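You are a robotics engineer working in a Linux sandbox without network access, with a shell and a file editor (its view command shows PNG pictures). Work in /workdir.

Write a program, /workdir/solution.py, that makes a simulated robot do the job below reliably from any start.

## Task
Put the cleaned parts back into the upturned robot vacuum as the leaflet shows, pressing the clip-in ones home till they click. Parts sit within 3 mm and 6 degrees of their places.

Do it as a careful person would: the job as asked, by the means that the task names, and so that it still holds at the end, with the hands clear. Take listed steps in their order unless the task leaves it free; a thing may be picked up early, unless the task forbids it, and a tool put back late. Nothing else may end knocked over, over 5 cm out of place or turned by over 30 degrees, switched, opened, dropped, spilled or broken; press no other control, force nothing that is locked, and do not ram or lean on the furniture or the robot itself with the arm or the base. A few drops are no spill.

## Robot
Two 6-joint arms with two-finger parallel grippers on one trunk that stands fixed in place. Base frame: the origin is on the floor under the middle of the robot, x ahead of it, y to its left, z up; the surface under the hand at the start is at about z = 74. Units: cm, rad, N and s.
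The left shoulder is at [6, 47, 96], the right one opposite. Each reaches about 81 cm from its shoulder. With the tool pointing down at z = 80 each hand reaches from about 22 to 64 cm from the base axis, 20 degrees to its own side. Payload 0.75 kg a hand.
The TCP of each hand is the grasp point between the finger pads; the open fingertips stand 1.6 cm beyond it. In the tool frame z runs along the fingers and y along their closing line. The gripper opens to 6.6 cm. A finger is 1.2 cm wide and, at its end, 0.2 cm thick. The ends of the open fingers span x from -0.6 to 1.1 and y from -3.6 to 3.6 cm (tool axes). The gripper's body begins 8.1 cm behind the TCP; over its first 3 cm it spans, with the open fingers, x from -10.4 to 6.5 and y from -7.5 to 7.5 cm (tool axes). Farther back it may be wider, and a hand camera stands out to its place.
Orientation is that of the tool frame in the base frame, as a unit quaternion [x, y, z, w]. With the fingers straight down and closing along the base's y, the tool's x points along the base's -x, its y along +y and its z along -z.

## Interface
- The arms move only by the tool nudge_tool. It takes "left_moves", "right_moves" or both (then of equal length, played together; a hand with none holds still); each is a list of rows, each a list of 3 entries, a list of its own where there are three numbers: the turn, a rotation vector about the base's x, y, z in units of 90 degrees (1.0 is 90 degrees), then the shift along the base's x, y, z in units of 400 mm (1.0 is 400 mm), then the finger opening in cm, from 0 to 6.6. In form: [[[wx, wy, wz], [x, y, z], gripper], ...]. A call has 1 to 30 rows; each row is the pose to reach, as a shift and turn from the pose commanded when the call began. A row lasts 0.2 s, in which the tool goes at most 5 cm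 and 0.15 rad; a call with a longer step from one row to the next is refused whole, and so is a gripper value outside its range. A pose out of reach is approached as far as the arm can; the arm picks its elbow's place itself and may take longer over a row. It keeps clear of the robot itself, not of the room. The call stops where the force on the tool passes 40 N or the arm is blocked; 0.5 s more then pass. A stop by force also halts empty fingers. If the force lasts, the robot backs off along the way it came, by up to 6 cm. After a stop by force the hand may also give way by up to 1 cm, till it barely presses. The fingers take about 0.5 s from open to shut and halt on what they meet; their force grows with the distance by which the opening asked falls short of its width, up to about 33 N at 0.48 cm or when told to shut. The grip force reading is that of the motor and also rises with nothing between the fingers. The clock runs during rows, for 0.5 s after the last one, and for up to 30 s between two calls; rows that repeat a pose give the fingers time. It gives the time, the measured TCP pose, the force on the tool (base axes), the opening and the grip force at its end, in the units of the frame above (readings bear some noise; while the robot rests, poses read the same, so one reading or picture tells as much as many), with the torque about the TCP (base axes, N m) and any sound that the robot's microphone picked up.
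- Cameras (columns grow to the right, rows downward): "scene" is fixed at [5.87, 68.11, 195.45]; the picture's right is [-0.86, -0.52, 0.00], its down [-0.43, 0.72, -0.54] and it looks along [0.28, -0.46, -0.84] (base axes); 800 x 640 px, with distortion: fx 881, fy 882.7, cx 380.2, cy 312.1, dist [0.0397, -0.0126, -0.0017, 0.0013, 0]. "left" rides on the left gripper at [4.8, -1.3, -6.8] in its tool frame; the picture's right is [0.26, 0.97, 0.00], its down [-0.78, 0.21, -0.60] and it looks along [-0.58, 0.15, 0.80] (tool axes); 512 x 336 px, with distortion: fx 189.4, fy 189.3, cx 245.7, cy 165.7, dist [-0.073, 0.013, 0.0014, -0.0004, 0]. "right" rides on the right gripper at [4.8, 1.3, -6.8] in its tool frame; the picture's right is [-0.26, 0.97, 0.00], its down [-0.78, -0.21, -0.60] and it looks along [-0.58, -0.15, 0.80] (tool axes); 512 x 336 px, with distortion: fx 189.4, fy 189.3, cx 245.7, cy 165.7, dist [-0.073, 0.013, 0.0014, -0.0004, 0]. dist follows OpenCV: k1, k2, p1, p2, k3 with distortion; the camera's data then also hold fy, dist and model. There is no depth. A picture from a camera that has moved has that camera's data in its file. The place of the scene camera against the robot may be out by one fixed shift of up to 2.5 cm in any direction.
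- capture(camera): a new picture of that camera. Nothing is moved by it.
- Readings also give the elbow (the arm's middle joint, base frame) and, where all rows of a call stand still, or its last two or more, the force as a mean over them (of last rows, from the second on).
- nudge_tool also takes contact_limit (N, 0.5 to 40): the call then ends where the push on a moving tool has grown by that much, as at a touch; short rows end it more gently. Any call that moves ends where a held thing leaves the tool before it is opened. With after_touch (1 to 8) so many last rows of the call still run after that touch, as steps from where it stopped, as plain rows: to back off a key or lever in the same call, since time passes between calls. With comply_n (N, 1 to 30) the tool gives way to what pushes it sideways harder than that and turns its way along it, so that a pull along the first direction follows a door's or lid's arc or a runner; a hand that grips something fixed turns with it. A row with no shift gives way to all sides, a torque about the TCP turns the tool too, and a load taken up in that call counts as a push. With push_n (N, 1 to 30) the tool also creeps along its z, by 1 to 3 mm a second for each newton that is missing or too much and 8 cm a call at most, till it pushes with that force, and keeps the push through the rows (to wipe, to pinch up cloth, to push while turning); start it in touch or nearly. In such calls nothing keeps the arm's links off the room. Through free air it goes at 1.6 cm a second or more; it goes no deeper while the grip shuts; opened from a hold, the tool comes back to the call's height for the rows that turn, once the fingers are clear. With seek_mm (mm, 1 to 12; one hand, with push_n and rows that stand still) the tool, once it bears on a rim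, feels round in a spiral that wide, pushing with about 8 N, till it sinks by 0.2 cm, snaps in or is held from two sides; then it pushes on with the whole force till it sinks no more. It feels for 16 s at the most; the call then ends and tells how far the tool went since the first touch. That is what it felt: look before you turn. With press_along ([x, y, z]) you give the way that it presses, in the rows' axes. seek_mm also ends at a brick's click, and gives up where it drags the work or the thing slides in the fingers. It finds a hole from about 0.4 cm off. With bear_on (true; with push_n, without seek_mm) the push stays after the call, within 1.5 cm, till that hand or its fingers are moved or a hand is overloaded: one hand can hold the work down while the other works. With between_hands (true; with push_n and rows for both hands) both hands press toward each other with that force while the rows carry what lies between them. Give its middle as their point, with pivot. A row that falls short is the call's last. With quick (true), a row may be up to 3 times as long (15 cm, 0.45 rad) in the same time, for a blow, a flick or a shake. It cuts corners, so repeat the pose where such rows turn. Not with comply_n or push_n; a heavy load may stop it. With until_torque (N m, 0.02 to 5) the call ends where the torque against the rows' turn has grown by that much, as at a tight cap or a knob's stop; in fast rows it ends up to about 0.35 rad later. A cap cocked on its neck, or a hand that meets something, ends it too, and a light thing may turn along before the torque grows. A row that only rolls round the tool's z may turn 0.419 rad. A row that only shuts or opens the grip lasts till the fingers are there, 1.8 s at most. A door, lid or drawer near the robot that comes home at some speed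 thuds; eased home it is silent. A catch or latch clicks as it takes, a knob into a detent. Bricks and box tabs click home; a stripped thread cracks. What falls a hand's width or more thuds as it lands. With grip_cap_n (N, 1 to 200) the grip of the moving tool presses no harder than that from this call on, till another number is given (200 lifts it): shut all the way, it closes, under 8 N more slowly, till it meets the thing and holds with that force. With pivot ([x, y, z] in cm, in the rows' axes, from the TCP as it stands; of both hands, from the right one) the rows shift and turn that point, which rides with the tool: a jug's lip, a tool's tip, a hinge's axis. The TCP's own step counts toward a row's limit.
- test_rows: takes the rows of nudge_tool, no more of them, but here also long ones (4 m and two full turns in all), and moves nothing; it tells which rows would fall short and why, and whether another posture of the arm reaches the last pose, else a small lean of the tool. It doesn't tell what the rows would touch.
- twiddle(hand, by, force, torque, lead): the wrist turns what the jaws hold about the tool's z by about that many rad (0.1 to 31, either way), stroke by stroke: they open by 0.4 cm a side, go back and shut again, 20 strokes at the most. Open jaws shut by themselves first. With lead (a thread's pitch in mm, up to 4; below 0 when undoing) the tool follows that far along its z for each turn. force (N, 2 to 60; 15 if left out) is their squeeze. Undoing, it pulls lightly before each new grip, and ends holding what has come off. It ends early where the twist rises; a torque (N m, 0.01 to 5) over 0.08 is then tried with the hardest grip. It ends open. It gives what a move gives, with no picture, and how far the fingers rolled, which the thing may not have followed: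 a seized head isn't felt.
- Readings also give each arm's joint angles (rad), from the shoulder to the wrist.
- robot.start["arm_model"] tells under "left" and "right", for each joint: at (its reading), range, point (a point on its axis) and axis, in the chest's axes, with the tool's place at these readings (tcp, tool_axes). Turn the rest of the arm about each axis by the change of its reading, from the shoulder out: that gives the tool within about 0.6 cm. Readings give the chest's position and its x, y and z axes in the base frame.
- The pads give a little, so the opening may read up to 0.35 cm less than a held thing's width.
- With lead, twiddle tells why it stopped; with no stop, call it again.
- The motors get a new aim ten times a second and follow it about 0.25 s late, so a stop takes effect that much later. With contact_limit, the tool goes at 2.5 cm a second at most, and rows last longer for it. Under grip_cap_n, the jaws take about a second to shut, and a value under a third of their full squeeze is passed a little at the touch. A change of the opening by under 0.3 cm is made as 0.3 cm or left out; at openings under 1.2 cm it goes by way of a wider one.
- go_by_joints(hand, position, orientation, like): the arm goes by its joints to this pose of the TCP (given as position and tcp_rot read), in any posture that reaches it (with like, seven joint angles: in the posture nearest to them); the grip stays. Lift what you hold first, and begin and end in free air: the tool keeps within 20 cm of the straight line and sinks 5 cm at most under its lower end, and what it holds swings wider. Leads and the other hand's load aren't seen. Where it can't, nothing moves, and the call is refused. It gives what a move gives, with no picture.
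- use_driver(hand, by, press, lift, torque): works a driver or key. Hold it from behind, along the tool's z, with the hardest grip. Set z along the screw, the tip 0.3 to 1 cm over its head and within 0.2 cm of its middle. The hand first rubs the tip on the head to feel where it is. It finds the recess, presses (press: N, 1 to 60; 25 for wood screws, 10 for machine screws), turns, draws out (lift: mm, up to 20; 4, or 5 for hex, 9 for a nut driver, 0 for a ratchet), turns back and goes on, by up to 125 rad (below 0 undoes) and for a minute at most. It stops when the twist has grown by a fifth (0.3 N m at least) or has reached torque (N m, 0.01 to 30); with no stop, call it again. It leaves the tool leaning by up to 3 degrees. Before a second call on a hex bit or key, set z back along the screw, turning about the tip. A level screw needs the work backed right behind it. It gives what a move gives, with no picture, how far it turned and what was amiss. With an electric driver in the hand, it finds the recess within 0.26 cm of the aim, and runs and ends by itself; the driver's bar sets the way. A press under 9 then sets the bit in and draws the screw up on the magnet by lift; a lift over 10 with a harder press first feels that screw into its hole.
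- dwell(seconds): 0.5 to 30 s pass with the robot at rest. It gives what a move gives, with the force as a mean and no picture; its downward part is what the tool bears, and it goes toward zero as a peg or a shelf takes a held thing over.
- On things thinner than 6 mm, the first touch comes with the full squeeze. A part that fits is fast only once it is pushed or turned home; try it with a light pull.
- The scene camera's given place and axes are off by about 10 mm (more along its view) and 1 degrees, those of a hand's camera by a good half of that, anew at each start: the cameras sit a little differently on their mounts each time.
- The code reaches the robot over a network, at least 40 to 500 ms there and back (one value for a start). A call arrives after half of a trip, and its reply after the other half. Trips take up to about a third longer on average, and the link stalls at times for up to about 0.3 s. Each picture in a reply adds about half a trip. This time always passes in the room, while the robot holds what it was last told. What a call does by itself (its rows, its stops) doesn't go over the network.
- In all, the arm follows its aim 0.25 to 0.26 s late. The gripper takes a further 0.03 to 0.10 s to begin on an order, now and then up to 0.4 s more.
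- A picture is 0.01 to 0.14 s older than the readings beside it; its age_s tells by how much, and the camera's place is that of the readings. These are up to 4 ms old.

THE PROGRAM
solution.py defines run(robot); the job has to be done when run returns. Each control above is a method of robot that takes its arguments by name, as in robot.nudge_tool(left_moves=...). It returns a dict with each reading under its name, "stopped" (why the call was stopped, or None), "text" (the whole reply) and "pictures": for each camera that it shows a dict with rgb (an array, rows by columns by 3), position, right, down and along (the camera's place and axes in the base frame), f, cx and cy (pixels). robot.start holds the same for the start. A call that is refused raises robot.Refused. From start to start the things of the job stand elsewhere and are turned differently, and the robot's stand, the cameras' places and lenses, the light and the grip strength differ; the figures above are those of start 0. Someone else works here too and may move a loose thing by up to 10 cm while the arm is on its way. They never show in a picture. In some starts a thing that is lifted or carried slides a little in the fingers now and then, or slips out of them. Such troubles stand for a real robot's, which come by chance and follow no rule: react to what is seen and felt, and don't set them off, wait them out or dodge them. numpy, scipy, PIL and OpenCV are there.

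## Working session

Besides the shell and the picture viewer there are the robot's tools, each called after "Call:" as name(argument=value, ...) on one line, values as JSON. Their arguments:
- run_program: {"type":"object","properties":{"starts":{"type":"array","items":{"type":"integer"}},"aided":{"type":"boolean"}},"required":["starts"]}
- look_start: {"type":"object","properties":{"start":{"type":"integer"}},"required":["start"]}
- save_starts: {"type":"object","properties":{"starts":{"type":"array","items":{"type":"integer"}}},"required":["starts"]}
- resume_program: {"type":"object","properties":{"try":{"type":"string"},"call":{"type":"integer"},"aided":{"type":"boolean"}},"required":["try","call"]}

Start 0 reads:
t: 0.0
left_position: [36.02, 21.15, 104.98]
left_tcp_rot: [0.001, 1.0, 0.007, -0.008]
left_ft_force: [0.9, -0.7, -0.6]
left_torque: [0.03, 0.03, 0.01]
left_gripper_width: 6.6
left_gripper_force: 0.0
left_joint angles: [0.71, 0.138, 0.0, 1.431, 0.0, 1.593, 0.707]
left_elbow: [13.61, 40.51, 124.9]
right_position: [33.73, -10.25, 102.81]
right_tcp_rot: [-0.003, 1.0, -0.009, -0.007]
right_ft_force: [-0.2, -0.4, -0.3]
right_torque: [0.01, 0.01, 0.01]
right_gripper_width: 6.6
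right_gripper_force: 0.1
right_joint angles: [0.925, 0.374, 0.0, 1.162, 0.0, 1.628, 0.918]
right_elbow: [15.92, -33.79, 121.69]
chest position: [0.01, 0.01, 96.01]
chest axes: [[1.0, 0.0, 0.0], [0.0, 1.0, 0.0], [0.0, 0.0, 1.0]]
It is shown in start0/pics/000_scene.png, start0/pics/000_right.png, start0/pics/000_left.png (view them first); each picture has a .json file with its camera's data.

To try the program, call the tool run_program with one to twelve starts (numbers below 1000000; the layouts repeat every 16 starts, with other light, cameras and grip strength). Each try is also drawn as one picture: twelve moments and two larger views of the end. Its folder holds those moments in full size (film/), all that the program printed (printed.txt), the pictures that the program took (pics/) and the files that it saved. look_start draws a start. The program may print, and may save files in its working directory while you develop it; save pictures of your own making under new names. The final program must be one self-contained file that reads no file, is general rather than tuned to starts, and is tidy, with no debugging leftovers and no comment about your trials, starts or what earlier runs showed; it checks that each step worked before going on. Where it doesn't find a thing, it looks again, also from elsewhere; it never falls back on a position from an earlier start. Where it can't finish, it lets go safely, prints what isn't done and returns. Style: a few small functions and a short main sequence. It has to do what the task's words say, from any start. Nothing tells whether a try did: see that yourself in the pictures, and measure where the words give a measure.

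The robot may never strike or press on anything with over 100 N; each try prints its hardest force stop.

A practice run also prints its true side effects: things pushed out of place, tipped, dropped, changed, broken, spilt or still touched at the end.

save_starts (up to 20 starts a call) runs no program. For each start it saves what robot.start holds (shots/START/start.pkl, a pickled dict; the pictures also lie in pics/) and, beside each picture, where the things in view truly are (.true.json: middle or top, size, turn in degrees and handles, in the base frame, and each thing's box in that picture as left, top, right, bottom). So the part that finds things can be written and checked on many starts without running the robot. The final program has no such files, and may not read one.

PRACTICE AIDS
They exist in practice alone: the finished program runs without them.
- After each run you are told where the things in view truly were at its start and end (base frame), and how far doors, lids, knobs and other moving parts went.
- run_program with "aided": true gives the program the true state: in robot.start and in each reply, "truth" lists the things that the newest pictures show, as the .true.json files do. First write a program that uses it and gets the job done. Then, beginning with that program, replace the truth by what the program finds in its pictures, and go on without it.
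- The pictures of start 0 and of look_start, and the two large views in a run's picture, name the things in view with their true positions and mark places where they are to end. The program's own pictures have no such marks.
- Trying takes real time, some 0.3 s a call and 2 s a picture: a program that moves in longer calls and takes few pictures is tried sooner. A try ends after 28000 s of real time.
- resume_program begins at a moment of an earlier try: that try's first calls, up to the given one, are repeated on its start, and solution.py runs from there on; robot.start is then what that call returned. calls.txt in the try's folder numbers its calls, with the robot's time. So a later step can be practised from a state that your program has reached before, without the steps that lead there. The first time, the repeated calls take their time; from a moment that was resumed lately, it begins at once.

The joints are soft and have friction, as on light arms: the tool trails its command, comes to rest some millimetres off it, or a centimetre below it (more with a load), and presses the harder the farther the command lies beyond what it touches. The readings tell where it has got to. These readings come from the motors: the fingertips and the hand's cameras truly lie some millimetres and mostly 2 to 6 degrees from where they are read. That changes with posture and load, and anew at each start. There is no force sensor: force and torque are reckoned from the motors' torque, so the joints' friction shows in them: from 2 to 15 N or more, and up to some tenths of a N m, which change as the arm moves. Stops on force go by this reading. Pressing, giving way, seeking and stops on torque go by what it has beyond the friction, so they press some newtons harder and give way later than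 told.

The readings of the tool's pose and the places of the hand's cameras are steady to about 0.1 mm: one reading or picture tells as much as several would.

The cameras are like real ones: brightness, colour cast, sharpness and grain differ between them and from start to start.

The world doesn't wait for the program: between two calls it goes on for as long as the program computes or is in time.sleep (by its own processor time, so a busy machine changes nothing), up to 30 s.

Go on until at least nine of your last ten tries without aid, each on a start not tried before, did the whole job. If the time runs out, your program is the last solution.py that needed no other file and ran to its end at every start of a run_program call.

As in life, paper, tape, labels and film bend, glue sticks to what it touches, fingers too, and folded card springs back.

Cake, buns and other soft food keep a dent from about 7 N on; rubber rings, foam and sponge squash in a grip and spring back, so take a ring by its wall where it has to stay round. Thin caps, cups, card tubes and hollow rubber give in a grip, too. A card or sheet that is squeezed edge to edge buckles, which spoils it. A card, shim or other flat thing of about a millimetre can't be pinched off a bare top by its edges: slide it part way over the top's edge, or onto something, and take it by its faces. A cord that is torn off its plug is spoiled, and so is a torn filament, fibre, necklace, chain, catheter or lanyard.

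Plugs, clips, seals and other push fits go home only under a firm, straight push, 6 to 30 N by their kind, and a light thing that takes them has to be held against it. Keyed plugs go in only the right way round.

```bash
cd /workdir; ls -laR . | head -50; cat start0/pics/*.json; nproc; python3 -V
```

```text
.:
total 16
drwxr-xr-x  4 agent agent 4096 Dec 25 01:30 .
drwxr-xr-x 22 root  root  4096 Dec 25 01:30 ..
drwxr-xr-x  2 agent agent 4096 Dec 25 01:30 pics
drwxr-xr-x  3 agent agent 4096 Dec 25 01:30 start0

./pics:
total 8
drwxr-xr-x 2 agent agent 4096 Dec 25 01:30 .
drwxr-xr-x 4 agent agent 4096 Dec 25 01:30 ..

./start0:
total 12
drwxr-xr-x 3 agent agent 4096 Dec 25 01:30 .
drwxr-xr-x 4 agent agent 4096 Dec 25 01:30 ..
drwxr-xr-x 2 agent agent 4096 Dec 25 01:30 pics

./start0/pics:
total 1220
drwxr-xr-x 2 agent agent   4096 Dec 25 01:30 .
drwxr-xr-x 3 agent agent   4096 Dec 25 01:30 ..
-rw-r--r-- 1 agent agent    272 Jan  1  1970 000_left.json
-rw-r--r-- 1 agent agent 284976 Jan  1  1970 000_left.png
-rw-r--r-- 1 agent agent    274 Jan  1  1970 000_right.json
-rw-r--r-- 1 agent agent 267371 Jan  1  1970 000_right.png
-rw-r--r-- 1 agent agent    275 Jan  1  1970 000_scene.json
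-rw-r--r-- 1 agent agent 668838 Jan  1  1970 000_scene.png
{"position": [31.42, 19.78, 111.83], "right": [-0.253, 0.9673, 0.0179], "down": [0.7857, 0.1947, 0.5872], "along": [0.5645, 0.1626, -0.8092], "f": 189.4, "cx": 245.7, "cy": 165.7, "fy": 189.3, "dist": [-0.073, 0.013, 0.0014, -0.0004, 0], "model": "radial", "age_s": 0.021}{"position": [29.05, -8.82, 109.57], "right": [0.2516, 0.9676, -0.0206], "down": [0.7846, -0.1914, 0.5897], "along": [0.5666, -0.1646, -0.8074], "f": 189.4, "cx": 245.7, "cy": 165.7, "fy": 189.3, "dist": [-0.073, 0.013, 0.0014, -0.0004, 0], "model": "radial", "age_s": 0.04}{"position": [5.87, 68.11, 195.45], "right": [-0.8559, -0.5172, 0.0], "down": [-0.4346, 0.7191, -0.5423], "along": [0.2805, -0.4641, -0.8402], "f": 881.0, "cx": 380.2, "cy": 312.1, "fy": 882.7, "dist": [0.0397, -0.0126, -0.0017, 0.0013, 0], "model": "radial", "age_s": 0.095}2
Python 3.13.15
```

View /workdir/start0/pics/000_scene.png

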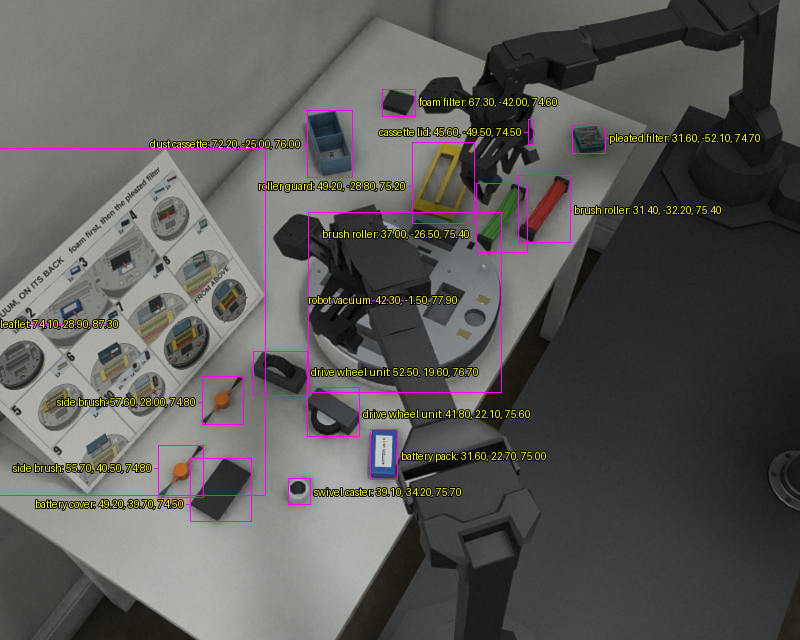

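View /workdir/start0/pics/000_right.png

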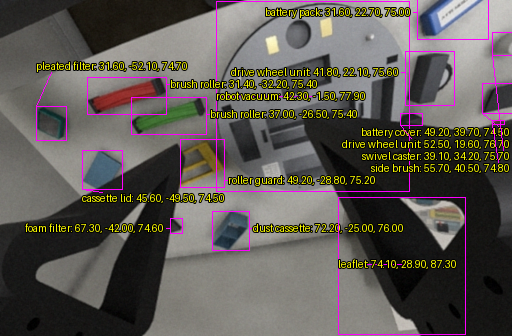

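View /workdir/start0/pics/000_left.png

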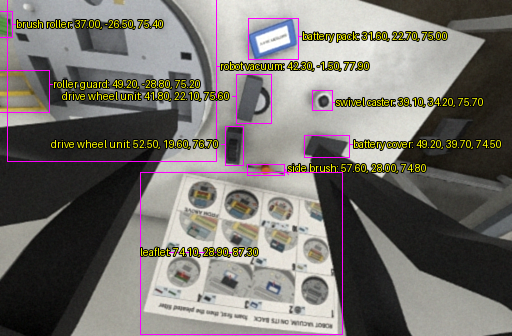

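Call:
save_starts(starts=[0,1,2,3,4,5,6,7,8,9,10,11,12,13,14,15])

```text
shots/0: start.pkl, pics/000_scene.true.json, pics/000_right.true.json, pics/000_left.true.json
shots/1: start.pkl, pics/000_scene.true.json, pics/000_right.true.json, pics/000_left.true.json
shots/2: start.pkl, pics/000_scene.true.json, pics/000_right.true.json, pics/000_left.true.json
shots/3: start.pkl, pics/000_scene.true.json, pics/000_right.true.json, pics/000_left.true.json
shots/4: start.pkl, pics/000_scene.true.json, pics/000_right.true.json, pics/000_left.true.json
shots/5: start.pkl, pics/000_scene.true.json, pics/000_right.true.json, pics/000_left.true.json
shots/6: start.pkl, pics/000_scene.true.json, pics/000_right.true.json, pics/000_left.true.json
shots/7: start.pkl, pics/000_scene.true.json, pics/000_right.true.json, pics/000_left.true.json
shots/8: start.pkl, pics/000_scene.true.json, pics/000_right.true.json, pics/000_left.true.json
shots/9: start.pkl, pics/000_scene.true.json, pics/000_right.true.json, pics/000_left.true.json
shots/10: start.pkl, pics/000_scene.true.json, pics/000_right.true.json, pics/000_left.true.json
shots/11: start.pkl, pics/000_scene.true.json, pics/000_right.true.json, pics/000_left.true.json
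shots/12: start.pkl, pics/000_scene.true.json, pics/000_right.true.json, pics/000_left.true.json
shots/13: start.pkl, pics/000_scene.true.json, pics/000_right.true.json, pics/000_left.true.json
shots/14: start.pkl, pics/000_scene.true.json, pics/000_right.true.json, pics/000_left.true.json
shots/15: start.pkl, pics/000_scene.true.json, pics/000_right.true.json, pics/000_left.true.json
```

Call:
look_start(start=1)

```text
t: 0.0
left_position: [33.61, 10.86, 97.31]
left_tcp_rot: [0.002, 1.0, 0.01, -0.007]
left_ft_force: [-0.1, 0.3, -1.0]
left_torque: [0.01, -0.03, 0.0]
left_gripper_width: 6.59
left_gripper_force: 0.1
left_joint angles: [0.918, 0.367, 0.0, 1.358, 0.0, 1.44, 0.913]
left_elbow: [15.91, 33.99, 121.9]
right_position: [32.44, -13.97, 105.35]
right_tcp_rot: [-0.002, 1.0, -0.008, -0.007]
right_ft_force: [-0.1, -0.7, -0.8]
right_torque: [0.02, 0.0, -0.04]
right_gripper_width: 6.59
right_gripper_force: 0.0
right_joint angles: [0.895, 0.236, 0.0, 1.285, 0.002, 1.644, 0.89]
right_elbow: [13.99, -36.99, 123.8]
chest position: [-0.01, 0.0, 96.02]
chest axes: [[1.0, 0.0, 0.0], [0.0, 1.0, 0.0], [0.0, 0.0, 1.0]]
pictures: runs/002_start1/pics/000_scene.png, runs/002_start1/pics/000_right.png, runs/002_start1/pics/000_left.png
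```

```bash
cd /workdir; ls -R shots/0 runs; cat shots/0/pics/000_scene.true.json; echo; python3 -c "
import pickle
d=pickle.load(open('shots/0/start.pkl','rb'))
for k,v in d.items():
    if k=='pictures':
        for c,p in v.items(): print(c,{a:(b if a!='rgb' else b.shape) for a,b in p.items()})
    else: print(k,':',v)
"; pip list 2>/dev/null; free -g; which gcc g++ cc clang
```

```text
runs:
002_start1

runs/002_start1:
pics

runs/002_start1/pics:
000_left.json
000_left.png
000_right.json
000_right.png
000_scene.json
000_scene.png

shots/0:
pics
start.pkl

shots/0/pics:
000_left.json
000_left.png
000_left.true.json
000_right.json
000_right.png
000_right.true.json
000_scene.json
000_scene.png
000_scene.true.json
{"time_s": 0.0, "things": [{"name": "robot vacuum", "centre": [42.3, -1.5, 77.9], "size": [31.0, 31.0, 7.9], "yaw": -87.0, "tilt": 0, "foot_top_z": [74.0, 81.9], "box": [308, 212, 501, 392]}, {"name": "battery pack", "centre": [31.6, 22.7, 75.0], "size": [7.2, 3.8, 2.0], "yaw": -61.0, "tilt": 0, "foot_top_z": [74.0, 76.0], "box": [370, 429, 397, 479]}, {"name": "brush roller", "centre": [31.4, -32.2, 75.4], "size": [14.0, 2.8, 2.8], "yaw": -92.0, "tilt": 0, "foot_top_z": [74.0, 76.8], "box": [518, 175, 570, 242]}, {"name": "brush roller", "centre": [37.0, -26.5, 75.4], "size": [14.0, 2.8, 2.8], "yaw": -90.0, "tilt": 0, "foot_top_z": [74.0, 76.8], "box": [476, 183, 527, 252]}, {"name": "foam filter", "centre": [67.3, -42.0, 74.6], "size": [5.2, 4.6, 1.3], "yaw": 9.0, "tilt": 0, "foot_top_z": [74.0, 75.3], "box": [382, 89, 415, 116]}, {"name": "pleated filter", "centre": [31.6, -52.1, 74.7], "size": [5.2, 4.6, 1.4], "yaw": -48.0, "tilt": 0, "foot_top_z": [74.0, 75.4], "box": [572, 125, 605, 153]}, {"name": "battery cover", "centre": [49.2, 39.7, 74.5], "size":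 [8.4, 5.0, 1.0], "yaw": -89.0, "tilt": 0, "foot_top_z": [74.0, 75.0], "box": [190, 458, 251, 521]}, {"name": "drive wheel unit", "centre": [52.5, 19.6, 76.7], "size": [3.2, 7.8, 5.4], "yaw": -85.0, "tilt": 0, "foot_top_z": [74.0, 79.4], "box": [253, 351, 307, 395]}, {"name": "drive wheel unit", "centre": [41.8, 22.1, 75.6], "size": [3.2, 7.8, 5.4], "yaw": 86.0, "tilt": 90, "foot_top_z": [74.0, 77.2], "box": [307, 387, 359, 436]}, {"name": "swivel caster", "centre": [39.1, 34.2, 75.7], "size": [3.1, 3.1, 3.4], "yaw": 125.0, "tilt": 0, "foot_top_z": [74.0, 77.3], "box": [288, 478, 310, 504]}, {"name": "side brush", "centre": [57.6, 28.0, 74.8], "size": [9.2, 2.2, 1.7], "yaw": 88.0, "tilt": 0, "foot_top_z": [74.0, 75.7], "box": [202, 376, 243, 424]}, {"name": "side brush", "centre": [55.7, 40.5, 74.8], "size": [9.2, 2.2, 1.7], "yaw": -92.0, "tilt": 0, "foot_top_z": [74.0, 75.7], "box": [158, 445, 203, 497]}, {"name": "roller guard", "centre": [49.2, -28.8, 75.2], "size": [17.0, 7.6, 2.4], "yaw": -79.0, "tilt": 0, "foot_top_z": [74.0, 76.4], "box": [412, 142, 474, 223]}, {"name": "dust cassette", "centre": [72.2, -25.0, 76.0], "size": [12.0, 5.6, 4.0], "yaw": 137.0, "tilt": 0, "foot_top_z": [74.0, 78.0], "box": [307, 110, 352, 177]}, {"name": "cassette lid", "centre": [45.6, -49.5, 74.5], "size": [12.0, 5.6, 1.0], "yaw": 121.0, "tilt": 0, "foot_top_z": [74.0, 75.0], "box": [528, 119, 533, 144]}, {"name": "leaflet", "centre": [74.1, 28.9, 87.3], "size": [42.0, 19.3, 26.5], "yaw": -93.0, "tilt": 0, "foot_top_z": [74.0, 100.5], "box": [-40, 148, 265, 495]}]}
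stopped : None
text : t: 0.0
left_position: [36.02, 21.15, 104.98]
left_tcp_rot: [0.001, 1.0, 0.007, -0.008]
left_ft_force: [0.9, -0.7, -0.6]
left_torque: [0.03, 0.03, 0.01]
left_gripper_width: 6.6
left_gripper_force: 0.0
left_joint angles: [0.71, 0.138, 0.0, 1.431, 0.0, 1.593, 0.707]
left_elbow: [13.61, 40.51, 124.9]
right_position: [33.73, -10.25, 102.81]
right_tcp_rot: [-0.003, 1.0, -0.009, -0.007]
right_ft_force: [-0.2, -0.4, -0.3]
right_torque: [0.01, 0.01, 0.01]
right_gripper_width: 6.6
right_gripper_force: 0.1
right_joint angles: [0.925, 0.374, 0.0, 1.162, 0.0, 1.628, 0.918]
right_elbow: [15.92, -33.79, 121.69]
chest position: [0.01, 0.01, 96.01]
chest axes: [[1.0, 0.0, 0.0], [0.0, 1.0, 0.0], [0.0, 0.0, 1.0]]
t : 0.0
left_position : [36.02, 21.15, 104.98]
left_tcp_rot : [0.001, 1.0, 0.007, -0.008]
left_ft_force : [0.9, -0.7, -0.6]
left_torque : [0.03, 0.03, 0.01]
left_gripper_width : 6.6
left_gripper_force : 0.0
left_joint angles : [0.71, 0.138, 0.0, 1.431, 0.0, 1.593, 0.707]
left_elbow : [13.61, 40.51, 124.9]
right_position : [33.73, -10.25, 102.81]
right_tcp_rot : [-0.003, 1.0, -0.009, -0.007]
right_ft_force : [-0.2, -0.4, -0.3]
right_torque : [0.01, 0.01, 0.01]
right_gripper_width : 6.6
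right_gripper_force : 0.1
right_joint angles : [0.925, 0.374, 0.0, 1.162, 0.0, 1.628, 0.918]
right_elbow : [15.92, -33.79, 121.69]
chest position : [0.01, 0.01, 96.01]
chest axes : [[1.0, 0.0, 0.0], [0.0, 1.0, 0.0], [0.0, 0.0, 1.0]]
scene {'position': array([  5.87,  68.11, 195.45]), 'right': array([-0.8559, -0.5172,  0.    ]), 'down': array([-0.4346,  0.7191, -0.5423]), 'along': array([ 0.2805, -0.4641, -0.8402]), 'f': 881.0, 'cx': 380.2, 'cy': 312.1, 'fy': 882.7, 'dist': array([ 0.0397, -0.0126, -0.0017,  0.0013,  0.    ]), 'model': 'radial', 'age_s': 0.095, 'rgb': (640, 800, 3)}
right {'position': array([ 29.05,  -8.82, 109.57]), 'right': array([ 0.2516,  0.9676, -0.0206]), 'down': array([ 0.7846, -0.1914,  0.5897]), 'along': array([ 0.5666, -0.1646, -0.8074]), 'f': 189.4, 'cx': 245.7, 'cy': 165.7, 'fy': 189.3, 'dist': array([-0.073 ,  0.013 ,  0.0014, -0.0004,  0.    ]), 'model': 'radial', 'age_s': 0.04, 'rgb': (336, 512, 3)}
left {'position': array([ 31.42,  19.78, 111.83]), 'right': array([-0.253 ,  0.9673,  0.0179]), 'down': array([0.7857, 0.1947, 0.5872]), 'along': array([ 0.5645,  0.1626, -0.8092]), 'f': 189.4, 'cx': 245.7, 'cy': 165.7, 'fy': 189.3, 'dist': array([-0.073 ,  0.013 ,  0.0014, -0.0004,  0.    ]), 'model': 'radial', 'age_s': 0.021, 'rgb': (336, 512, 3)}
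arm_model : {'left': {'at': [0.71052, 0.1384, 0.0, 1.43082, 0.00035, 1.59401, 0.70756], 'range': [[-3.05433, 3.05433], [-1.81514, 1.22173], [0.0, 0.0], [0.03491, 3.10669], [-3.05433, 3.05433], [-1.8326, 2.19911], [-3.05433, 3.05433]], 'point': [[6.0, 47.0, -4.8], [6.0, 47.0, 0.0], [6.0, 47.0, 0.0], [13.61, 40.45, 28.89], [28.77, 27.41, 28.92], [36.35, 20.88, 28.94], [36.17, 21.03, 18.47]], 'axis': [[0.0, 0.0, -1.0], [0.6523, 0.758, 0.0], [0.0, 0.0, 0.0], [0.6523, 0.758, 0.0], [-0.758, 0.6523, -0.0016], [0.6523, 0.758, -0.0004], [0.0166, -0.0138, 0.9998]], 'slides': [False, False, False, False, False, False, False], 'tcp': [36.02, 21.16, 8.97], 'tool_axes': [[-0.9999, 0.0022, 0.0159], [0.0025, 0.9999, 0.0138], [-0.0158, 0.0138, -0.9998]]}, 'right': {'at': [0.92433, 0.37402, 0.0, 1.16239, 0.00052, 1.62822, 0.91874], 'range': [[-3.05433, 3.05433], [-1.81514, 1.22173], [0.0, 0.0], [0.03491, 3.10669], [-3.05433, 3.05433], [-1.8326, 2.19911], [-3.05433, 3.05433]], 'point': [[6.0, -47.0, -4.81], [6.0, -47.0, 0.0], [6.0, -47.0, 0.0], [15.94, -33.82, 25.75], [27.98, -17.87, 26.44], [34.0, -9.89, 26.78], [33.85, -10.08, 16.31]], 'axis': [[0.0, 0.0, 1.0], [-0.7983, 0.6023, 0.0], [0.0, 0.0, 0.0], [-0.7983, 0.6023, 0.0], [0.602, 0.7978, 0.0343], [-0.7983, 0.6023, 0.0006], [-0.0144, -0.018, -0.9997]], 'slides': [False, False, False, False, False, False, False], 'tcp': [33.72, -10.25, 6.81], 'tool_axes': [[-0.9999, -0.0047, 0.0136], [-0.0049, 0.9998, -0.0179], [-0.0136, -0.018, -0.9997]]}}
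               total        used        free      shared  buff/cache   available
Mem:               3           0           3           0           0           3
Swap:              0           0           0which: no gcc in (/usr/local/sbin:/usr/local/bin:/usr/sbin:/usr/bin:/sbin:/bin)
which: no g++ in (/usr/local/sbin:/usr/local/bin:/usr/sbin:/usr/bin:/sbin:/bin)
which: no cc in (/usr/local/sbin:/usr/local/bin:/usr/sbin:/usr/bin:/sbin:/bin)
which: no clang in (/usr/local/sbin:/usr/local/bin:/usr/sbin:/usr/bin:/sbin:/bin)
```

View /workdir/runs/002_start1/pics/000_scene.png

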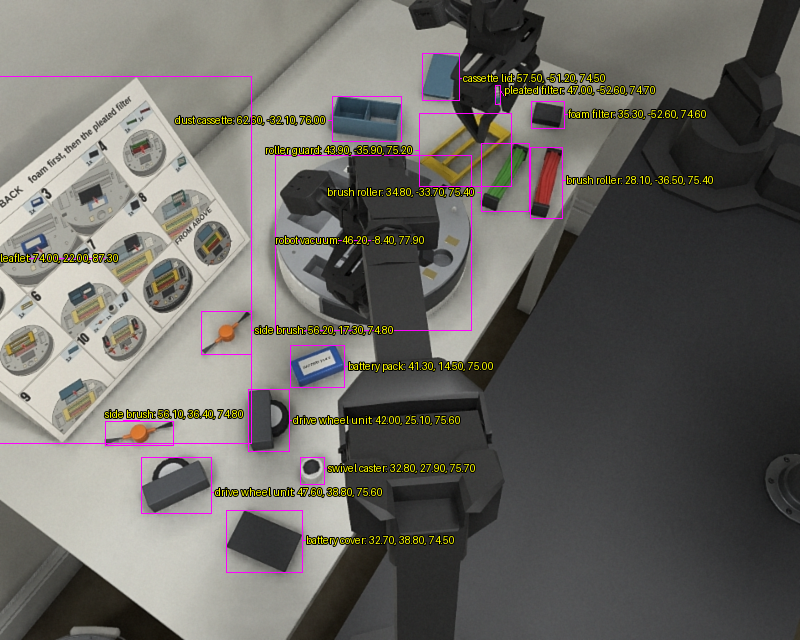

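```bash
cd /workdir; python3 -c "
import json,collections
T=collections.defaultdict(list)
for s in range(16):
    seen={}
    for c in ['scene','left','right']:
        for t in json.load(open(f'shots/{s}/pics/000_{c}.true.json'))['things']:
            seen[(t['name'],tuple(t['centre']))]=t
    print(s,len(seen))
    for t in seen.values(): T[t['name']].append((s,t['centre'],t['size'],t['yaw'],t['tilt'],t['foot_top_z'], {k:v for k,v in t.items() if k not in ('name','centre','size','yaw','tilt','foot_top_z','box')}))
for n,l in T.items():
    print(n)
    for x in l: print('  ',*x)
"
python3 -c "
import numpy,scipy,cv2,PIL; print(numpy.__version__,scipy.__version__,cv2.__version__,PIL.__version__)
import importlib
for m in ['matplotlib','sklearn','torch','numba','skimage','mujoco']:
    try: importlib.import_module(m); print(m,'ok')
    except Exception as e: print(m,'no')
"
python3 -c "
import cv2,numpy as np
for k in range(4):
    ims=[cv2.imread(f'shots/{s}/pics/000_scene.png') for s in range(4*k,4*k+4)]
    cv2.imwrite(f'pics/m{k}.png',np.vstack([np.hstack(ims[:2]),np.hstack(ims[2:])]))
"
```

```text
0 16
1 16
2 15
3 16
4 15
5 15
6 16
7 16
8 16
9 15
10 16
11 16
12 15
13 16
14 15
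15 15
robot vacuum
   0 [42.3, -1.5, 77.9] [31.0, 31.0, 7.9] -87.0 0 [74.0, 81.9] {}
   1 [46.2, -8.4, 77.9] [31.0, 31.0, 7.9] -89.0 0 [74.0, 81.9] {}
   2 [45.1, 3.0, 77.9] [31.0, 31.0, 7.9] -90.0 0 [74.0, 81.9] {}
   3 [40.8, -12.5, 77.9] [31.0, 31.0, 7.9] -90.0 0 [74.0, 81.9] {}
   4 [51.6, -6.6, 77.9] [31.0, 31.0, 7.9] -91.0 0 [74.0, 81.9] {}
   5 [47.3, -1.1, 77.9] [31.0, 31.0, 7.9] -85.0 0 [74.0, 81.9] {}
   6 [39.0, 3.4, 77.9] [31.0, 31.0, 7.9] -84.0 0 [74.0, 81.9] {}
   7 [45.1, -7.0, 77.9] [31.0, 31.0, 7.9] -90.0 0 [74.0, 81.9] {}
   8 [37.7, -6.6, 77.9] [31.0, 31.0, 7.9] -88.0 0 [74.0, 81.9] {}
   9 [50.4, -7.6, 77.9] [31.0, 31.0, 7.9] -90.0 0 [74.0, 81.9] {}
   10 [40.3, -12.0, 77.9] [31.0, 31.0, 7.9] -85.0 0 [74.0, 81.9] {}
   11 [39.9, -8.6, 77.9] [31.0, 31.0, 7.9] -91.0 0 [74.0, 81.9] {}
   12 [48.5, -10.4, 77.9] [31.0, 31.0, 7.9] -90.0 0 [74.0, 81.9] {}
   13 [45.5, -10.9, 77.9] [31.0, 31.0, 7.9] -90.0 0 [74.0, 81.9] {}
   14 [46.5, -3.3, 77.9] [31.0, 31.0, 7.9] -90.0 0 [74.0, 81.9] {}
   15 [49.6, 2.6, 77.9] [31.0, 31.0, 7.9] -91.0 0 [74.0, 81.9] {}
battery pack
   0 [31.6, 22.7, 75.0] [7.2, 3.8, 2.0] -61.0 0 [74.0, 76.0] {}
   1 [41.3, 14.5, 75.0] [7.2, 3.8, 2.0] -124.0 0 [74.0, 76.0] {}
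   2 [31.4, 45.4, 75.0] [7.2, 3.8, 2.0] 106.0 0 [74.0, 76.0] {}
   3 [29.5, 9.7, 75.0] [7.2, 3.8, 2.0] -57.0 0 [74.0, 76.0] {}
   4 [43.9, 37.4, 75.0] [7.2, 3.8, 2.0] 65.0 0 [74.0, 76.0] {}
   5 [46.4, 26.2, 75.0] [7.2, 3.8, 2.0] -170.0 0 [74.0, 76.0] {}
   6 [23.6, 41.4, 75.0] [7.2, 3.8, 2.0] 85.0 0 [74.0, 76.0] {}
   7 [52.4, 26.0, 75.0] [7.2, 3.8, 2.0] 15.0 0 [74.0, 76.0] {}
   8 [31.3, 15.5, 75.0] [7.2, 3.8, 2.0] 50.0 0 [74.0, 76.0] {}
   9 [53.5, 24.0, 75.0] [7.2, 3.8, 2.0] 128.0 0 [74.0, 76.0] {}
   10 [26.7, 11.1, 75.0] [7.2, 3.8, 2.0] -82.0 0 [74.0, 76.0] {}
   11 [37.9, 33.7, 75.0] [7.2, 3.8, 2.0] 22.0 0 [74.0, 76.0] {}
   12 [35.8, 9.8, 75.0] [7.2, 3.8, 2.0] 11.0 0 [74.0, 76.0] {}
   13 [50.2, 13.8, 75.0] [7.2, 3.8, 2.0] 81.0 0 [74.0, 76.0] {}
   14 [58.1, 21.7, 75.0] [7.2, 3.8, 2.0] 48.0 0 [74.0, 76.0] {}
   15 [37.1, 28.4, 75.0] [7.2, 3.8, 2.0] 106.0 0 [74.0, 76.0] {}
brush roller
   0 [31.4, -32.2, 75.4] [14.0, 2.8, 2.8] -92.0 0 [74.0, 76.8] {}
   0 [37.0, -26.5, 75.4] [14.0, 2.8, 2.8] -90.0 0 [74.0, 76.8] {}
   1 [28.1, -36.5, 75.4] [14.0, 2.8, 2.8] 105.0 0 [74.0, 76.8] {}
   1 [34.8, -33.7, 75.4] [14.0, 2.8, 2.8] -86.0 0 [74.0, 76.8] {}
   2 [33.7, -30.8, 75.4] [14.0, 2.8, 2.8] 111.0 0 [74.0, 76.8] {}
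   2 [26.7, -4.6, 75.4] [14.0, 2.8, 2.8] -90.0 0 [74.0, 76.8] {}
   3 [23.2, -37.3, 75.4] [14.0, 2.8, 2.8] 95.0 0 [74.0, 76.8] {}
   3 [29.6, -42.2, 75.4] [14.0, 2.8, 2.8] -91.0 0 [74.0, 76.8] {}
   4 [31.8, -25.3, 75.4] [14.0, 2.8, 2.8] 85.0 0 [74.0, 76.8] {}
   4 [43.9, -51.4, 75.4] [14.0, 2.8, 2.8] -175.0 0 [74.0, 76.8] {}
   5 [35.1, -30.5, 75.4] [14.0, 2.8, 2.8] -88.0 0 [74.0, 76.8] {}
   5 [41.4, -30.4, 75.4] [14.0, 2.8, 2.8] -97.0 0 [74.0, 76.8] {}
   6 [23.8, -23.5, 75.4] [14.0, 2.8, 2.8] -99.0 0 [74.0, 76.8] {}
   6 [31.1, -24.2, 75.4] [14.0, 2.8, 2.8] -96.0 0 [74.0, 76.8] {}
   7 [28.9, -37.0, 75.4] [14.0, 2.8, 2.8] 90.0 0 [74.0, 76.8] {}
   7 [34.5, -33.5, 75.4] [14.0, 2.8, 2.8] -95.0 0 [74.0, 76.8] {}
   8 [31.9, -26.3, 75.4] [14.0, 2.8, 2.8] 5.0 0 [74.0, 76.8] {}
   8 [67.1, -25.9, 75.4] [14.0, 2.8, 2.8] 94.0 0 [74.0, 76.8] {}
   9 [31.4, -26.4, 75.4] [14.0, 2.8, 2.8] -91.0 0 [74.0, 76.8] {}
   9 [38.5, -32.1, 75.4] [14.0, 2.8, 2.8] -97.0 0 [74.0, 76.8] {}
   10 [24.2, -50.6, 75.4] [14.0, 2.8, 2.8] 70.0 0 [74.0, 76.8] {}
   10 [31.2, -47.0, 75.4] [14.0, 2.8, 2.8] -90.0 0 [74.0, 76.8] {}
   11 [23.7, -33.6, 75.4] [14.0, 2.8, 2.8] 93.0 0 [74.0, 76.8] {}
   11 [30.0, -35.0, 75.4] [14.0, 2.8, 2.8] -101.0 0 [74.0, 76.8] {}
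   12 [32.7, -40.5, 75.4] [14.0, 2.8, 2.8] -87.0 0 [74.0, 76.8] {}
   12 [39.3, -43.3, 75.4] [14.0, 2.8, 2.8] -91.0 0 [74.0, 76.8] {}
   13 [43.1, -40.6, 75.4] [14.0, 2.8, 2.8] 87.0 0 [74.0, 76.8] {}
   13 [32.1, -42.4, 75.4] [14.0, 2.8, 2.8] -81.0 0 [74.0, 76.8] {}
   14 [33.8, -30.5, 75.4] [14.0, 2.8, 2.8] -87.0 0 [74.0, 76.8] {}
   14 [41.5, -29.8, 75.4] [14.0, 2.8, 2.8] -82.0 0 [74.0, 76.8] {}
   15 [32.8, -23.8, 75.4] [14.0, 2.8, 2.8] -96.0 0 [74.0, 76.8] {}
   15 [41.0, -24.4, 75.4] [14.0, 2.8, 2.8] -107.0 0 [74.0, 76.8] {}
foam filter
   0 [67.3, -42.0, 74.6] [5.2, 4.6, 1.3] 9.0 0 [74.0, 75.3] {}
   1 [35.3, -52.6, 74.6] [5.2, 4.6, 1.3] 18.0 0 [74.0, 75.3] {}
   2 [31.6, -44.2, 74.6] [5.2, 4.6, 1.3] -115.0 0 [74.0, 75.3] {}
   3 [23.6, -49.1, 74.6] [5.2, 4.6, 1.3] 78.0 0 [74.0, 75.3] {}
   4 [33.7, -41.1, 74.6] [5.2, 4.6, 1.3] 162.0 0 [74.0, 75.3] {}
   5 [34.0, -49.7, 74.6] [5.2, 4.6, 1.3] 77.0 0 [74.0, 75.3] {}
   6 [38.7, -43.6, 74.6] [5.2, 4.6, 1.3] -73.0 0 [74.0, 75.3] {}
   7 [44.7, -53.7, 74.6] [5.2, 4.6, 1.3] 50.0 0 [74.0, 75.3] {}
   8 [43.7, -27.1, 74.6] [5.2, 4.6, 1.3] -96.0 0 [74.0, 75.3] {}
   9 [36.7, -44.8, 74.6] [5.2, 4.6, 1.3] -177.0 0 [74.0, 75.3] {}
   10 [25.7, -65.9, 74.6] [5.2, 4.6, 1.3] 160.0 0 [74.0, 75.3] {}
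   11 [37.7, -56.4, 74.6] [5.2, 4.6, 1.3] 125.0 0 [74.0, 75.3] {}
   12 [45.5, -56.7, 74.6] [5.2, 4.6, 1.3] -83.0 0 [74.0, 75.3] {}
   13 [31.1, -64.0, 74.6] [5.2, 4.6, 1.3] -12.0 0 [74.0, 75.3] {}
   14 [40.4, -47.1, 74.6] [5.2, 4.6, 1.3] 21.0 0 [74.0, 75.3] {}
   15 [38.3, -42.6, 74.6] [5.2, 4.6, 1.3] -13.0 0 [74.0, 75.3] {}
pleated filter
   0 [31.6, -52.1, 74.7] [5.2, 4.6, 1.4] -48.0 0 [74.0, 75.4] {}
   1 [47.0, -52.6, 74.7] [5.2, 4.6, 1.4] -41.0 0 [74.0, 75.4] {}
   2 [35.8, -18.8, 74.7] [5.2, 4.6, 1.4] -26.0 0 [74.0, 75.4] {}
   3 [26.7, -60.6, 74.7] [5.2, 4.6, 1.4] -123.0 0 [74.0, 75.4] {}
   4 [36.5, -58.2, 74.7] [5.2, 4.6, 1.4] -156.0 0 [74.0, 75.4] {}
   5 [41.9, -46.5, 74.7] [5.2, 4.6, 1.4] 122.0 0 [74.0, 75.4] {}
   6 [24.0, -37.6, 74.7] [5.2, 4.6, 1.4] -5.0 0 [74.0, 75.4] {}
   7 [55.2, -54.0, 74.7] [5.2, 4.6, 1.4] 168.0 0 [74.0, 75.4] {}
   8 [35.3, -56.3, 74.7] [5.2, 4.6, 1.4] -97.0 0 [74.0, 75.4] {}
   9 [38.7, -59.9, 74.7] [5.2, 4.6, 1.4] -75.0 0 [74.0, 75.4] {}
   10 [38.3, -60.2, 74.7] [5.2, 4.6, 1.4] -85.0 0 [74.0, 75.4] {}
   11 [24.1, -56.7, 74.7] [5.2, 4.6, 1.4] 124.0 0 [74.0, 75.4] {}
   12 [42.3, -66.7, 74.7] [5.2, 4.6, 1.4] 74.0 0 [74.0, 75.4] {}
   13 [39.3, -59.7, 74.7] [5.2, 4.6, 1.4] -35.0 0 [74.0, 75.4] {}
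   14 [49.1, -50.8, 74.7] [5.2, 4.6, 1.4] 45.0 0 [74.0, 75.4] {}
   15 [53.3, -45.6, 74.7] [5.2, 4.6, 1.4] 78.0 0 [74.0, 75.4] {}
battery cover
   0 [49.2, 39.7, 74.5] [8.4, 5.0, 1.0] -89.0 0 [74.0, 75.0] {}
   1 [32.7, 38.8, 74.5] [8.4, 5.0, 1.0] 10.0 0 [74.0, 75.0] {}
   2 [46.1, 48.0, 74.5] [8.4, 5.0, 1.0] 136.0 0 [74.0, 75.0] {}
   3 [39.5, 38.1, 74.5] [8.4, 5.0, 1.0] 119.0 0 [74.0, 75.0] {}
   4 [62.6, 29.0, 74.5] [8.4, 5.0, 1.0] -150.0 0 [74.0, 75.0] {}
   5 [35.8, 31.9, 74.5] [8.4, 5.0, 1.0] 6.0 0 [74.0, 75.0] {}
   6 [49.8, 48.8, 74.5] [8.4, 5.0, 1.0] 30.0 0 [74.0, 75.0] {}
   7 [42.0, 40.6, 74.5] [8.4, 5.0, 1.0] 10.0 0 [74.0, 75.0] {}
   8 [38.1, 43.3, 74.5] [8.4, 5.0, 1.0] 84.0 0 [74.0, 75.0] {}
   9 [46.1, 35.9, 74.5] [8.4, 5.0, 1.0] 118.0 0 [74.0, 75.0] {}
   10 [34.8, 21.0, 74.5] [8.4, 5.0, 1.0] 162.0 0 [74.0, 75.0] {}
   11 [26.5, 31.2, 74.5] [8.4, 5.0, 1.0] 67.0 0 [74.0, 75.0] {}
   12 [36.1, 23.2, 74.5] [8.4, 5.0, 1.0] -163.0 0 [74.0, 75.0] {}
   13 [51.1, 31.5, 74.5] [8.4, 5.0, 1.0] -13.0 0 [74.0, 75.0] {}
   14 [34.1, 33.0, 74.5] [8.4, 5.0, 1.0] 72.0 0 [74.0, 75.0] {}
   15 [38.5, 40.2, 74.5] [8.4, 5.0, 1.0] 94.0 0 [74.0, 75.0] {}
drive wheel unit
   0 [52.5, 19.6, 76.7] [3.2, 7.8, 5.4] -85.0 0 [74.0, 79.4] {}
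   0 [41.8, 22.1, 75.6] [3.2, 7.8, 5.4] 86.0 90 [74.0, 77.2] {}
   1 [42.0, 25.1, 75.6] [3.2, 7.8, 5.4] -141.0 90 [74.0, 77.2] {}
   1 [47.6, 38.8, 75.6] [3.2, 7.8, 5.4] -31.0 90 [74.0, 77.2] {}
   2 [38.1, 22.9, 75.6] [3.2, 7.8, 5.4] -94.0 90 [74.0, 77.2] {}
   2 [38.1, 33.8, 75.6] [3.2, 7.8, 5.4] 28.0 90 [74.0, 77.2] {}
   3 [40.3, 13.3, 75.6] [3.2, 7.8, 5.4] 126.0 90 [74.0, 77.2] {}
   3 [26.3, 22.4, 75.6] [3.2, 7.8, 5.4] -131.0 90 [74.0, 77.2] {}
   4 [51.4, 18.5, 75.6] [3.2, 7.8, 5.4] -163.0 90 [74.0, 77.2] {}
   4 [38.4, 22.1, 75.6] [3.2, 7.8, 5.4] 79.0 90 [74.0, 77.2] {}
   5 [56.2, 36.0, 75.6] [3.2, 7.8, 5.4] 5.0 90 [74.0, 77.2] {}
   5 [30.9, 44.0, 75.6] [3.2, 7.8, 5.4] 146.0 90 [74.0, 77.2] {}
   6 [26.1, 29.1, 75.6] [3.2, 7.8, 5.4] -159.0 90 [74.0, 77.2] {}
   6 [36.4, 27.1, 76.7] [3.2, 7.8, 5.4] -62.0 0 [74.0, 79.4] {}
   7 [40.5, 13.2, 76.7] [3.2, 7.8, 5.4] -64.0 0 [74.0, 79.4] {}
   7 [42.5, 22.2, 75.6] [3.2, 7.8, 5.4] -1.0 90 [74.0, 77.2] {}
   8 [26.4, 39.6, 75.6] [3.2, 7.8, 5.4] -101.0 90 [74.0, 77.2] {}
   8 [43.1, 18.3, 75.6] [3.2, 7.8, 5.4] -91.0 90 [74.0, 77.2] {}
   9 [62.3, 40.2, 75.6] [3.2, 7.8, 5.4] 83.0 90 [74.0, 77.2] {}
   9 [37.5, 28.8, 75.6] [3.2, 7.8, 5.4] 177.0 90 [74.0, 77.2] {}
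   10 [49.5, 12.3, 75.6] [3.2, 7.8, 5.4] -160.0 90 [74.0, 77.2] {}
   10 [28.3, 32.4, 75.6] [3.2, 7.8, 5.4] -50.0 90 [74.0, 77.2] {}
   11 [36.8, 19.4, 75.6] [3.2, 7.8, 5.4] 38.0 90 [74.0, 77.2] {}
   11 [54.5, 36.7, 75.6] [3.2, 7.8, 5.4] 175.0 90 [74.0, 77.2] {}
   12 [47.2, 35.1, 75.6] [3.2, 7.8, 5.4] 112.0 90 [74.0, 77.2] {}
   12 [51.3, 11.3, 75.6] [3.2, 7.8, 5.4] -48.0 90 [74.0, 77.2] {}
   13 [36.9, 11.4, 75.6] [3.2, 7.8, 5.4] -85.0 90 [74.0, 77.2] {}
   13 [27.4, 10.4, 75.6] [3.2, 7.8, 5.4] -8.0 90 [74.0, 77.2] {}
   14 [55.4, 32.4, 75.6] [3.2, 7.8, 5.4] -101.0 90 [74.0, 77.2] {}
   14 [36.0, 22.6, 75.6] [3.2, 7.8, 5.4] 1.0 90 [74.0, 77.2] {}
   15 [52.8, 24.1, 75.6] [3.2, 7.8, 5.4] -112.0 90 [74.0, 77.2] {}
   15 [48.3, 41.5, 75.6] [3.2, 7.8, 5.4] 87.0 90 [74.0, 77.2] {}
swivel caster
   0 [39.1, 34.2, 75.7] [3.1, 3.1, 3.4] 125.0 0 [74.0, 77.3] {}
   1 [32.8, 27.9, 75.7] [3.1, 3.1, 3.4] -37.0 0 [74.0, 77.3] {}
   2 [29.2, 26.2, 75.7] [3.1, 3.1, 3.4] -122.0 0 [74.0, 77.3] {}
   3 [22.0, 7.4, 75.7] [3.1, 3.1, 3.4] -42.0 0 [74.0, 77.3] {}
   4 [35.4, 38.9, 75.7] [3.1, 3.1, 3.4] 8.0 0 [74.0, 77.3] {}
   5 [52.6, 20.2, 75.7] [3.1, 3.1, 3.4] -162.0 0 [74.0, 77.3] {}
   6 [36.5, 36.1, 75.7] [3.1, 3.1, 3.4] 13.0 0 [74.0, 77.3] {}
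   7 [34.6, 29.9, 75.7] [3.1, 3.1, 3.4] -131.0 0 [74.0, 77.3] {}
   8 [34.5, 28.3, 75.7] [3.1, 3.1, 3.4] -134.0 0 [74.0, 77.3] {}
   9 [38.8, 21.2, 75.7] [3.1, 3.1, 3.4] 10.0 0 [74.0, 77.3] {}
   10 [41.7, 8.8, 75.7] [3.1, 3.1, 3.4] -85.0 0 [74.0, 77.3] {}
   11 [36.3, 43.3, 75.7] [3.1, 3.1, 3.4] 48.0 0 [74.0, 77.3] {}
   12 [54.3, 24.9, 75.7] [3.1, 3.1, 3.4] 4.0 0 [74.0, 77.3] {}
   13 [24.6, -0.9, 75.7] [3.1, 3.1, 3.4] 122.0 0 [74.0, 77.3] {}
   14 [52.9, 43.4, 75.7] [3.1, 3.1, 3.4] -43.0 0 [74.0, 77.3] {}
   15 [49.3, 48.3, 75.7] [3.1, 3.1, 3.4] -158.0 0 [74.0, 77.3] {}
side brush
   0 [57.6, 28.0, 74.8] [9.2, 2.2, 1.7] 88.0 0 [74.0, 75.7] {}
   0 [55.7, 40.5, 74.8] [9.2, 2.2, 1.7] -92.0 0 [74.0, 75.7] {}
   1 [56.2, 17.3, 74.8] [9.2, 2.2, 1.7] 81.0 0 [74.0, 75.7] {}
   1 [56.1, 36.4, 74.8] [9.2, 2.2, 1.7] 50.0 0 [74.0, 75.7] {}
   2 [58.2, 37.6, 74.8] [9.2, 2.2, 1.7] 87.0 0 [74.0, 75.7] {}
   2 [56.3, 26.7, 74.8] [9.2, 2.2, 1.7] -149.0 0 [74.0, 75.7] {}
   3 [51.4, 9.1, 74.8] [9.2, 2.2, 1.7] -61.0 0 [74.0, 75.7] {}
   3 [53.4, 26.9, 74.8] [9.2, 2.2, 1.7] 80.0 0 [74.0, 75.7] {}
   4 [60.8, 18.4, 74.8] [9.2, 2.2, 1.7] -49.0 0 [74.0, 75.7] {}
   4 [51.6, 37.4, 74.8] [9.2, 2.2, 1.7] 86.0 0 [74.0, 75.7] {}
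   5 [59.4, 24.3, 74.8] [9.2, 2.2, 1.7] 93.0 0 [74.0, 75.7] {}
   5 [54.9, 46.0, 74.8] [9.2, 2.2, 1.7] -175.0 0 [74.0, 75.7] {}
   6 [46.7, 32.6, 74.8] [9.2, 2.2, 1.7] -138.0 0 [74.0, 75.7] {}
   6 [56.1, 34.0, 74.8] [9.2, 2.2, 1.7] 92.0 0 [74.0, 75.7] {}
   7 [55.1, 18.3, 74.8] [9.2, 2.2, 1.7] -22.0 0 [74.0, 75.7] {}
   7 [52.7, 37.3, 74.8] [9.2, 2.2, 1.7] 51.0 0 [74.0, 75.7] {}
   8 [52.6, 26.2, 74.8] [9.2, 2.2, 1.7] 63.0 0 [74.0, 75.7] {}
   8 [52.6, 37.4, 74.8] [9.2, 2.2, 1.7] -107.0 0 [74.0, 75.7] {}
   9 [58.8, 14.8, 74.8] [9.2, 2.2, 1.7] 172.0 0 [74.0, 75.7] {}
   9 [60.5, 28.3, 74.8] [9.2, 2.2, 1.7] 94.0 0 [74.0, 75.7] {}
   10 [21.6, 11.7, 74.8] [9.2, 2.2, 1.7] -90.0 0 [74.0, 75.7] {}
   10 [47.3, 37.7, 74.8] [9.2, 2.2, 1.7] -38.0 0 [74.0, 75.7] {}
   11 [29.1, 17.5, 74.8] [9.2, 2.2, 1.7] -85.0 0 [74.0, 75.7] {}
   11 [53.4, 25.4, 74.8] [9.2, 2.2, 1.7] -68.0 0 [74.0, 75.7] {}
   12 [62.9, 15.0, 74.8] [9.2, 2.2, 1.7] -170.0 0 [74.0, 75.7] {}
   12 [61.3, 22.9, 74.8] [9.2, 2.2, 1.7] 125.0 0 [74.0, 75.7] {}
   13 [60.2, 23.9, 74.8] [9.2, 2.2, 1.7] -97.0 0 [74.0, 75.7] {}
   13 [34.9, 37.5, 74.8] [9.2, 2.2, 1.7] -105.0 0 [74.0, 75.7] {}
   14 [36.9, 45.4, 74.8] [9.2, 2.2, 1.7] -164.0 0 [74.0, 75.7] {}
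   14 [47.9, 23.6, 74.8] [9.2, 2.2, 1.7] 97.0 0 [74.0, 75.7] {}
   15 [58.6, 33.9, 74.8] [9.2, 2.2, 1.7] -21.0 0 [74.0, 75.7] {}
   15 [59.1, 52.4, 74.8] [9.2, 2.2, 1.7] 62.0 0 [74.0, 75.7] {}
roller guard
   0 [49.2, -28.8, 75.2] [17.0, 7.6, 2.4] -79.0 0 [74.0, 76.4] {}
   1 [43.9, -35.9, 75.2] [17.0, 7.6, 2.4] -101.0 0 [74.0, 76.4] {}
   2 [45.0, -22.7, 75.2] [17.0, 7.6, 2.4] -91.0 0 [74.0, 76.4] {}
   3 [42.7, -43.7, 75.2] [17.0, 7.6, 2.4] -98.0 0 [74.0, 76.4] {}
   4 [44.6, -34.7, 75.2] [17.0, 7.6, 2.4] -101.0 0 [74.0, 76.4] {}
   5 [51.7, -30.7, 75.2] [17.0, 7.6, 2.4] -93.0 0 [74.0, 76.4] {}
   6 [39.7, -26.6, 75.2] [17.0, 7.6, 2.4] -85.0 0 [74.0, 76.4] {}
   7 [46.2, -39.0, 75.2] [17.0, 7.6, 2.4] -98.0 0 [74.0, 76.4] {}
   8 [28.9, -39.3, 75.2] [17.0, 7.6, 2.4] 170.0 0 [74.0, 76.4] {}
   9 [68.5, -32.3, 75.2] [17.0, 7.6, 2.4] -163.0 0 [74.0, 76.4] {}
   10 [41.6, -43.2, 75.2] [17.0, 7.6, 2.4] -114.0 0 [74.0, 76.4] {}
   11 [39.9, -38.5, 75.2] [17.0, 7.6, 2.4] -93.0 0 [74.0, 76.4] {}
   12 [49.2, -40.1, 75.2] [17.0, 7.6, 2.4] -72.0 0 [74.0, 76.4] {}
   13 [57.2, -47.1, 75.2] [17.0, 7.6, 2.4] -176.0 0 [74.0, 76.4] {}
   14 [51.4, -29.8, 75.2] [17.0, 7.6, 2.4] -102.0 0 [74.0, 76.4] {}
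   15 [56.0, -24.0, 75.2] [17.0, 7.6, 2.4] -97.0 0 [74.0, 76.4] {}
dust cassette
   0 [72.2, -25.0, 76.0] [12.0, 5.6, 4.0] 137.0 0 [74.0, 78.0] {}
   1 [62.6, -32.1, 76.0] [12.0, 5.6, 4.0] -157.0 0 [74.0, 78.0] {}
   2 [63.1, -20.5, 76.0] [12.0, 5.6, 4.0] 26.0 0 [74.0, 78.0] {}
   3 [57.3, -43.4, 76.0] [12.0, 5.6, 4.0] 150.0 0 [74.0, 78.0] {}
   4 [76.5, -26.5, 76.0] [12.0, 5.6, 4.0] -19.0 0 [74.0, 78.0] {}
   5 [67.3, -26.3, 76.0] [12.0, 5.6, 4.0] -56.0 0 [74.0, 78.0] {}
   6 [64.7, -14.1, 76.0] [12.0, 5.6, 4.0] 39.0 0 [74.0, 78.0] {}
   7 [69.7, -24.8, 76.0] [12.0, 5.6, 4.0] -68.0 0 [74.0, 78.0] {}
   8 [52.0, -34.3, 76.0] [12.0, 5.6, 4.0] -94.0 0 [74.0, 78.0] {}
   9 [49.8, -54.4, 76.0] [12.0, 5.6, 4.0] 13.0 0 [74.0, 78.0] {}
   10 [61.9, -44.0, 76.0] [12.0, 5.6, 4.0] 39.0 0 [74.0, 78.0] {}
   11 [65.5, -18.5, 76.0] [12.0, 5.6, 4.0] -151.0 0 [74.0, 78.0] {}
   12 [60.3, -35.6, 76.0] [12.0, 5.6, 4.0] -85.0 0 [74.0, 78.0] {}
   13 [61.6, -35.5, 76.0] [12.0, 5.6, 4.0] -170.0 0 [74.0, 78.0] {}
   14 [67.1, -25.3, 76.0] [12.0, 5.6, 4.0] -2.0 0 [74.0, 78.0] {}
   15 [68.7, -39.0, 76.0] [12.0, 5.6, 4.0] 172.0 0 [74.0, 78.0] {}
cassette lid
   0 [45.6, -49.5, 74.5] [12.0, 5.6, 1.0] 121.0 0 [74.0, 75.0] {}
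   1 [57.5, -51.2, 74.5] [12.0, 5.6, 1.0] 109.0 0 [74.0, 75.0] {}
   2 [60.9, -37.3, 74.5] [12.0, 5.6, 1.0] 143.0 0 [74.0, 75.0] {}
   3 [46.4, -60.3, 74.5] [12.0, 5.6, 1.0] -31.0 0 [74.0, 75.0] {}
   4 [64.1, -50.5, 74.5] [12.0, 5.6, 1.0] -32.0 0 [74.0, 75.0] {}
   5 [63.3, -43.6, 74.5] [12.0, 5.6, 1.0] 83.0 0 [74.0, 75.0] {}
   6 [68.3, -28.3, 74.5] [12.0, 5.6, 1.0] 77.0 0 [74.0, 75.0] {}
   7 [68.5, -47.2, 74.5] [12.0, 5.6, 1.0] -62.0 0 [74.0, 75.0] {}
   8 [51.0, -46.7, 74.5] [12.0, 5.6, 1.0] -171.0 0 [74.0, 75.0] {}
   9 [62.0, -44.4, 74.5] [12.0, 5.6, 1.0] 16.0 0 [74.0, 75.0] {}
   10 [53.0, -60.9, 74.5] [12.0, 5.6, 1.0] -164.0 0 [74.0, 75.0] {}
   11 [56.5, -35.8, 74.5] [12.0, 5.6, 1.0] -145.0 0 [74.0, 75.0] {}
   12 [71.9, -58.5, 74.5] [12.0, 5.6, 1.0] 62.0 0 [74.0, 75.0] {}
   13 [55.6, -58.8, 74.5] [12.0, 5.6, 1.0] -35.0 0 [74.0, 75.0] {}
   14 [65.4, -45.0, 74.5] [12.0, 5.6, 1.0] -60.0 0 [74.0, 75.0] {}
   15 [71.3, -24.6, 74.5] [12.0, 5.6, 1.0] 75.0 0 [74.0, 75.0] {}
leaflet
   0 [74.1, 28.9, 87.3] [42.0, 19.3, 26.5] -93.0 0 [74.0, 100.5] {}
   1 [74.0, 22.0, 87.3] [42.0, 19.3, 26.5] -90.0 0 [74.0, 100.5] {}
   3 [69.8, 17.1, 87.3] [42.0, 19.3, 26.5] -89.0 0 [74.0, 100.5] {}
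   6 [69.5, 31.4, 87.3] [42.0, 19.3, 26.5] -90.0 0 [74.0, 100.5] {}
   7 [73.3, 18.8, 87.3] [42.0, 19.3, 26.5] -94.0 0 [74.0, 100.5] {}
   8 [68.6, 24.1, 87.3] [42.0, 19.3, 26.5] -91.0 0 [74.0, 100.5] {}
   10 [69.0, 17.0, 87.3] [42.0, 19.3, 26.5] -90.0 0 [74.0, 100.5] {}
   11 [69.9, 18.7, 87.3] [42.0, 19.3, 26.5] -89.0 0 [74.0, 100.5] {}
   13 [74.0, 17.0, 87.3] [42.0, 19.3, 26.5] -90.0 0 [74.0, 100.5] {}
2.3.5 1.16.1 4.12.0 12.3.0
matplotlib no
sklearn no
torch no
numba no
skimage no
mujoco ok
```

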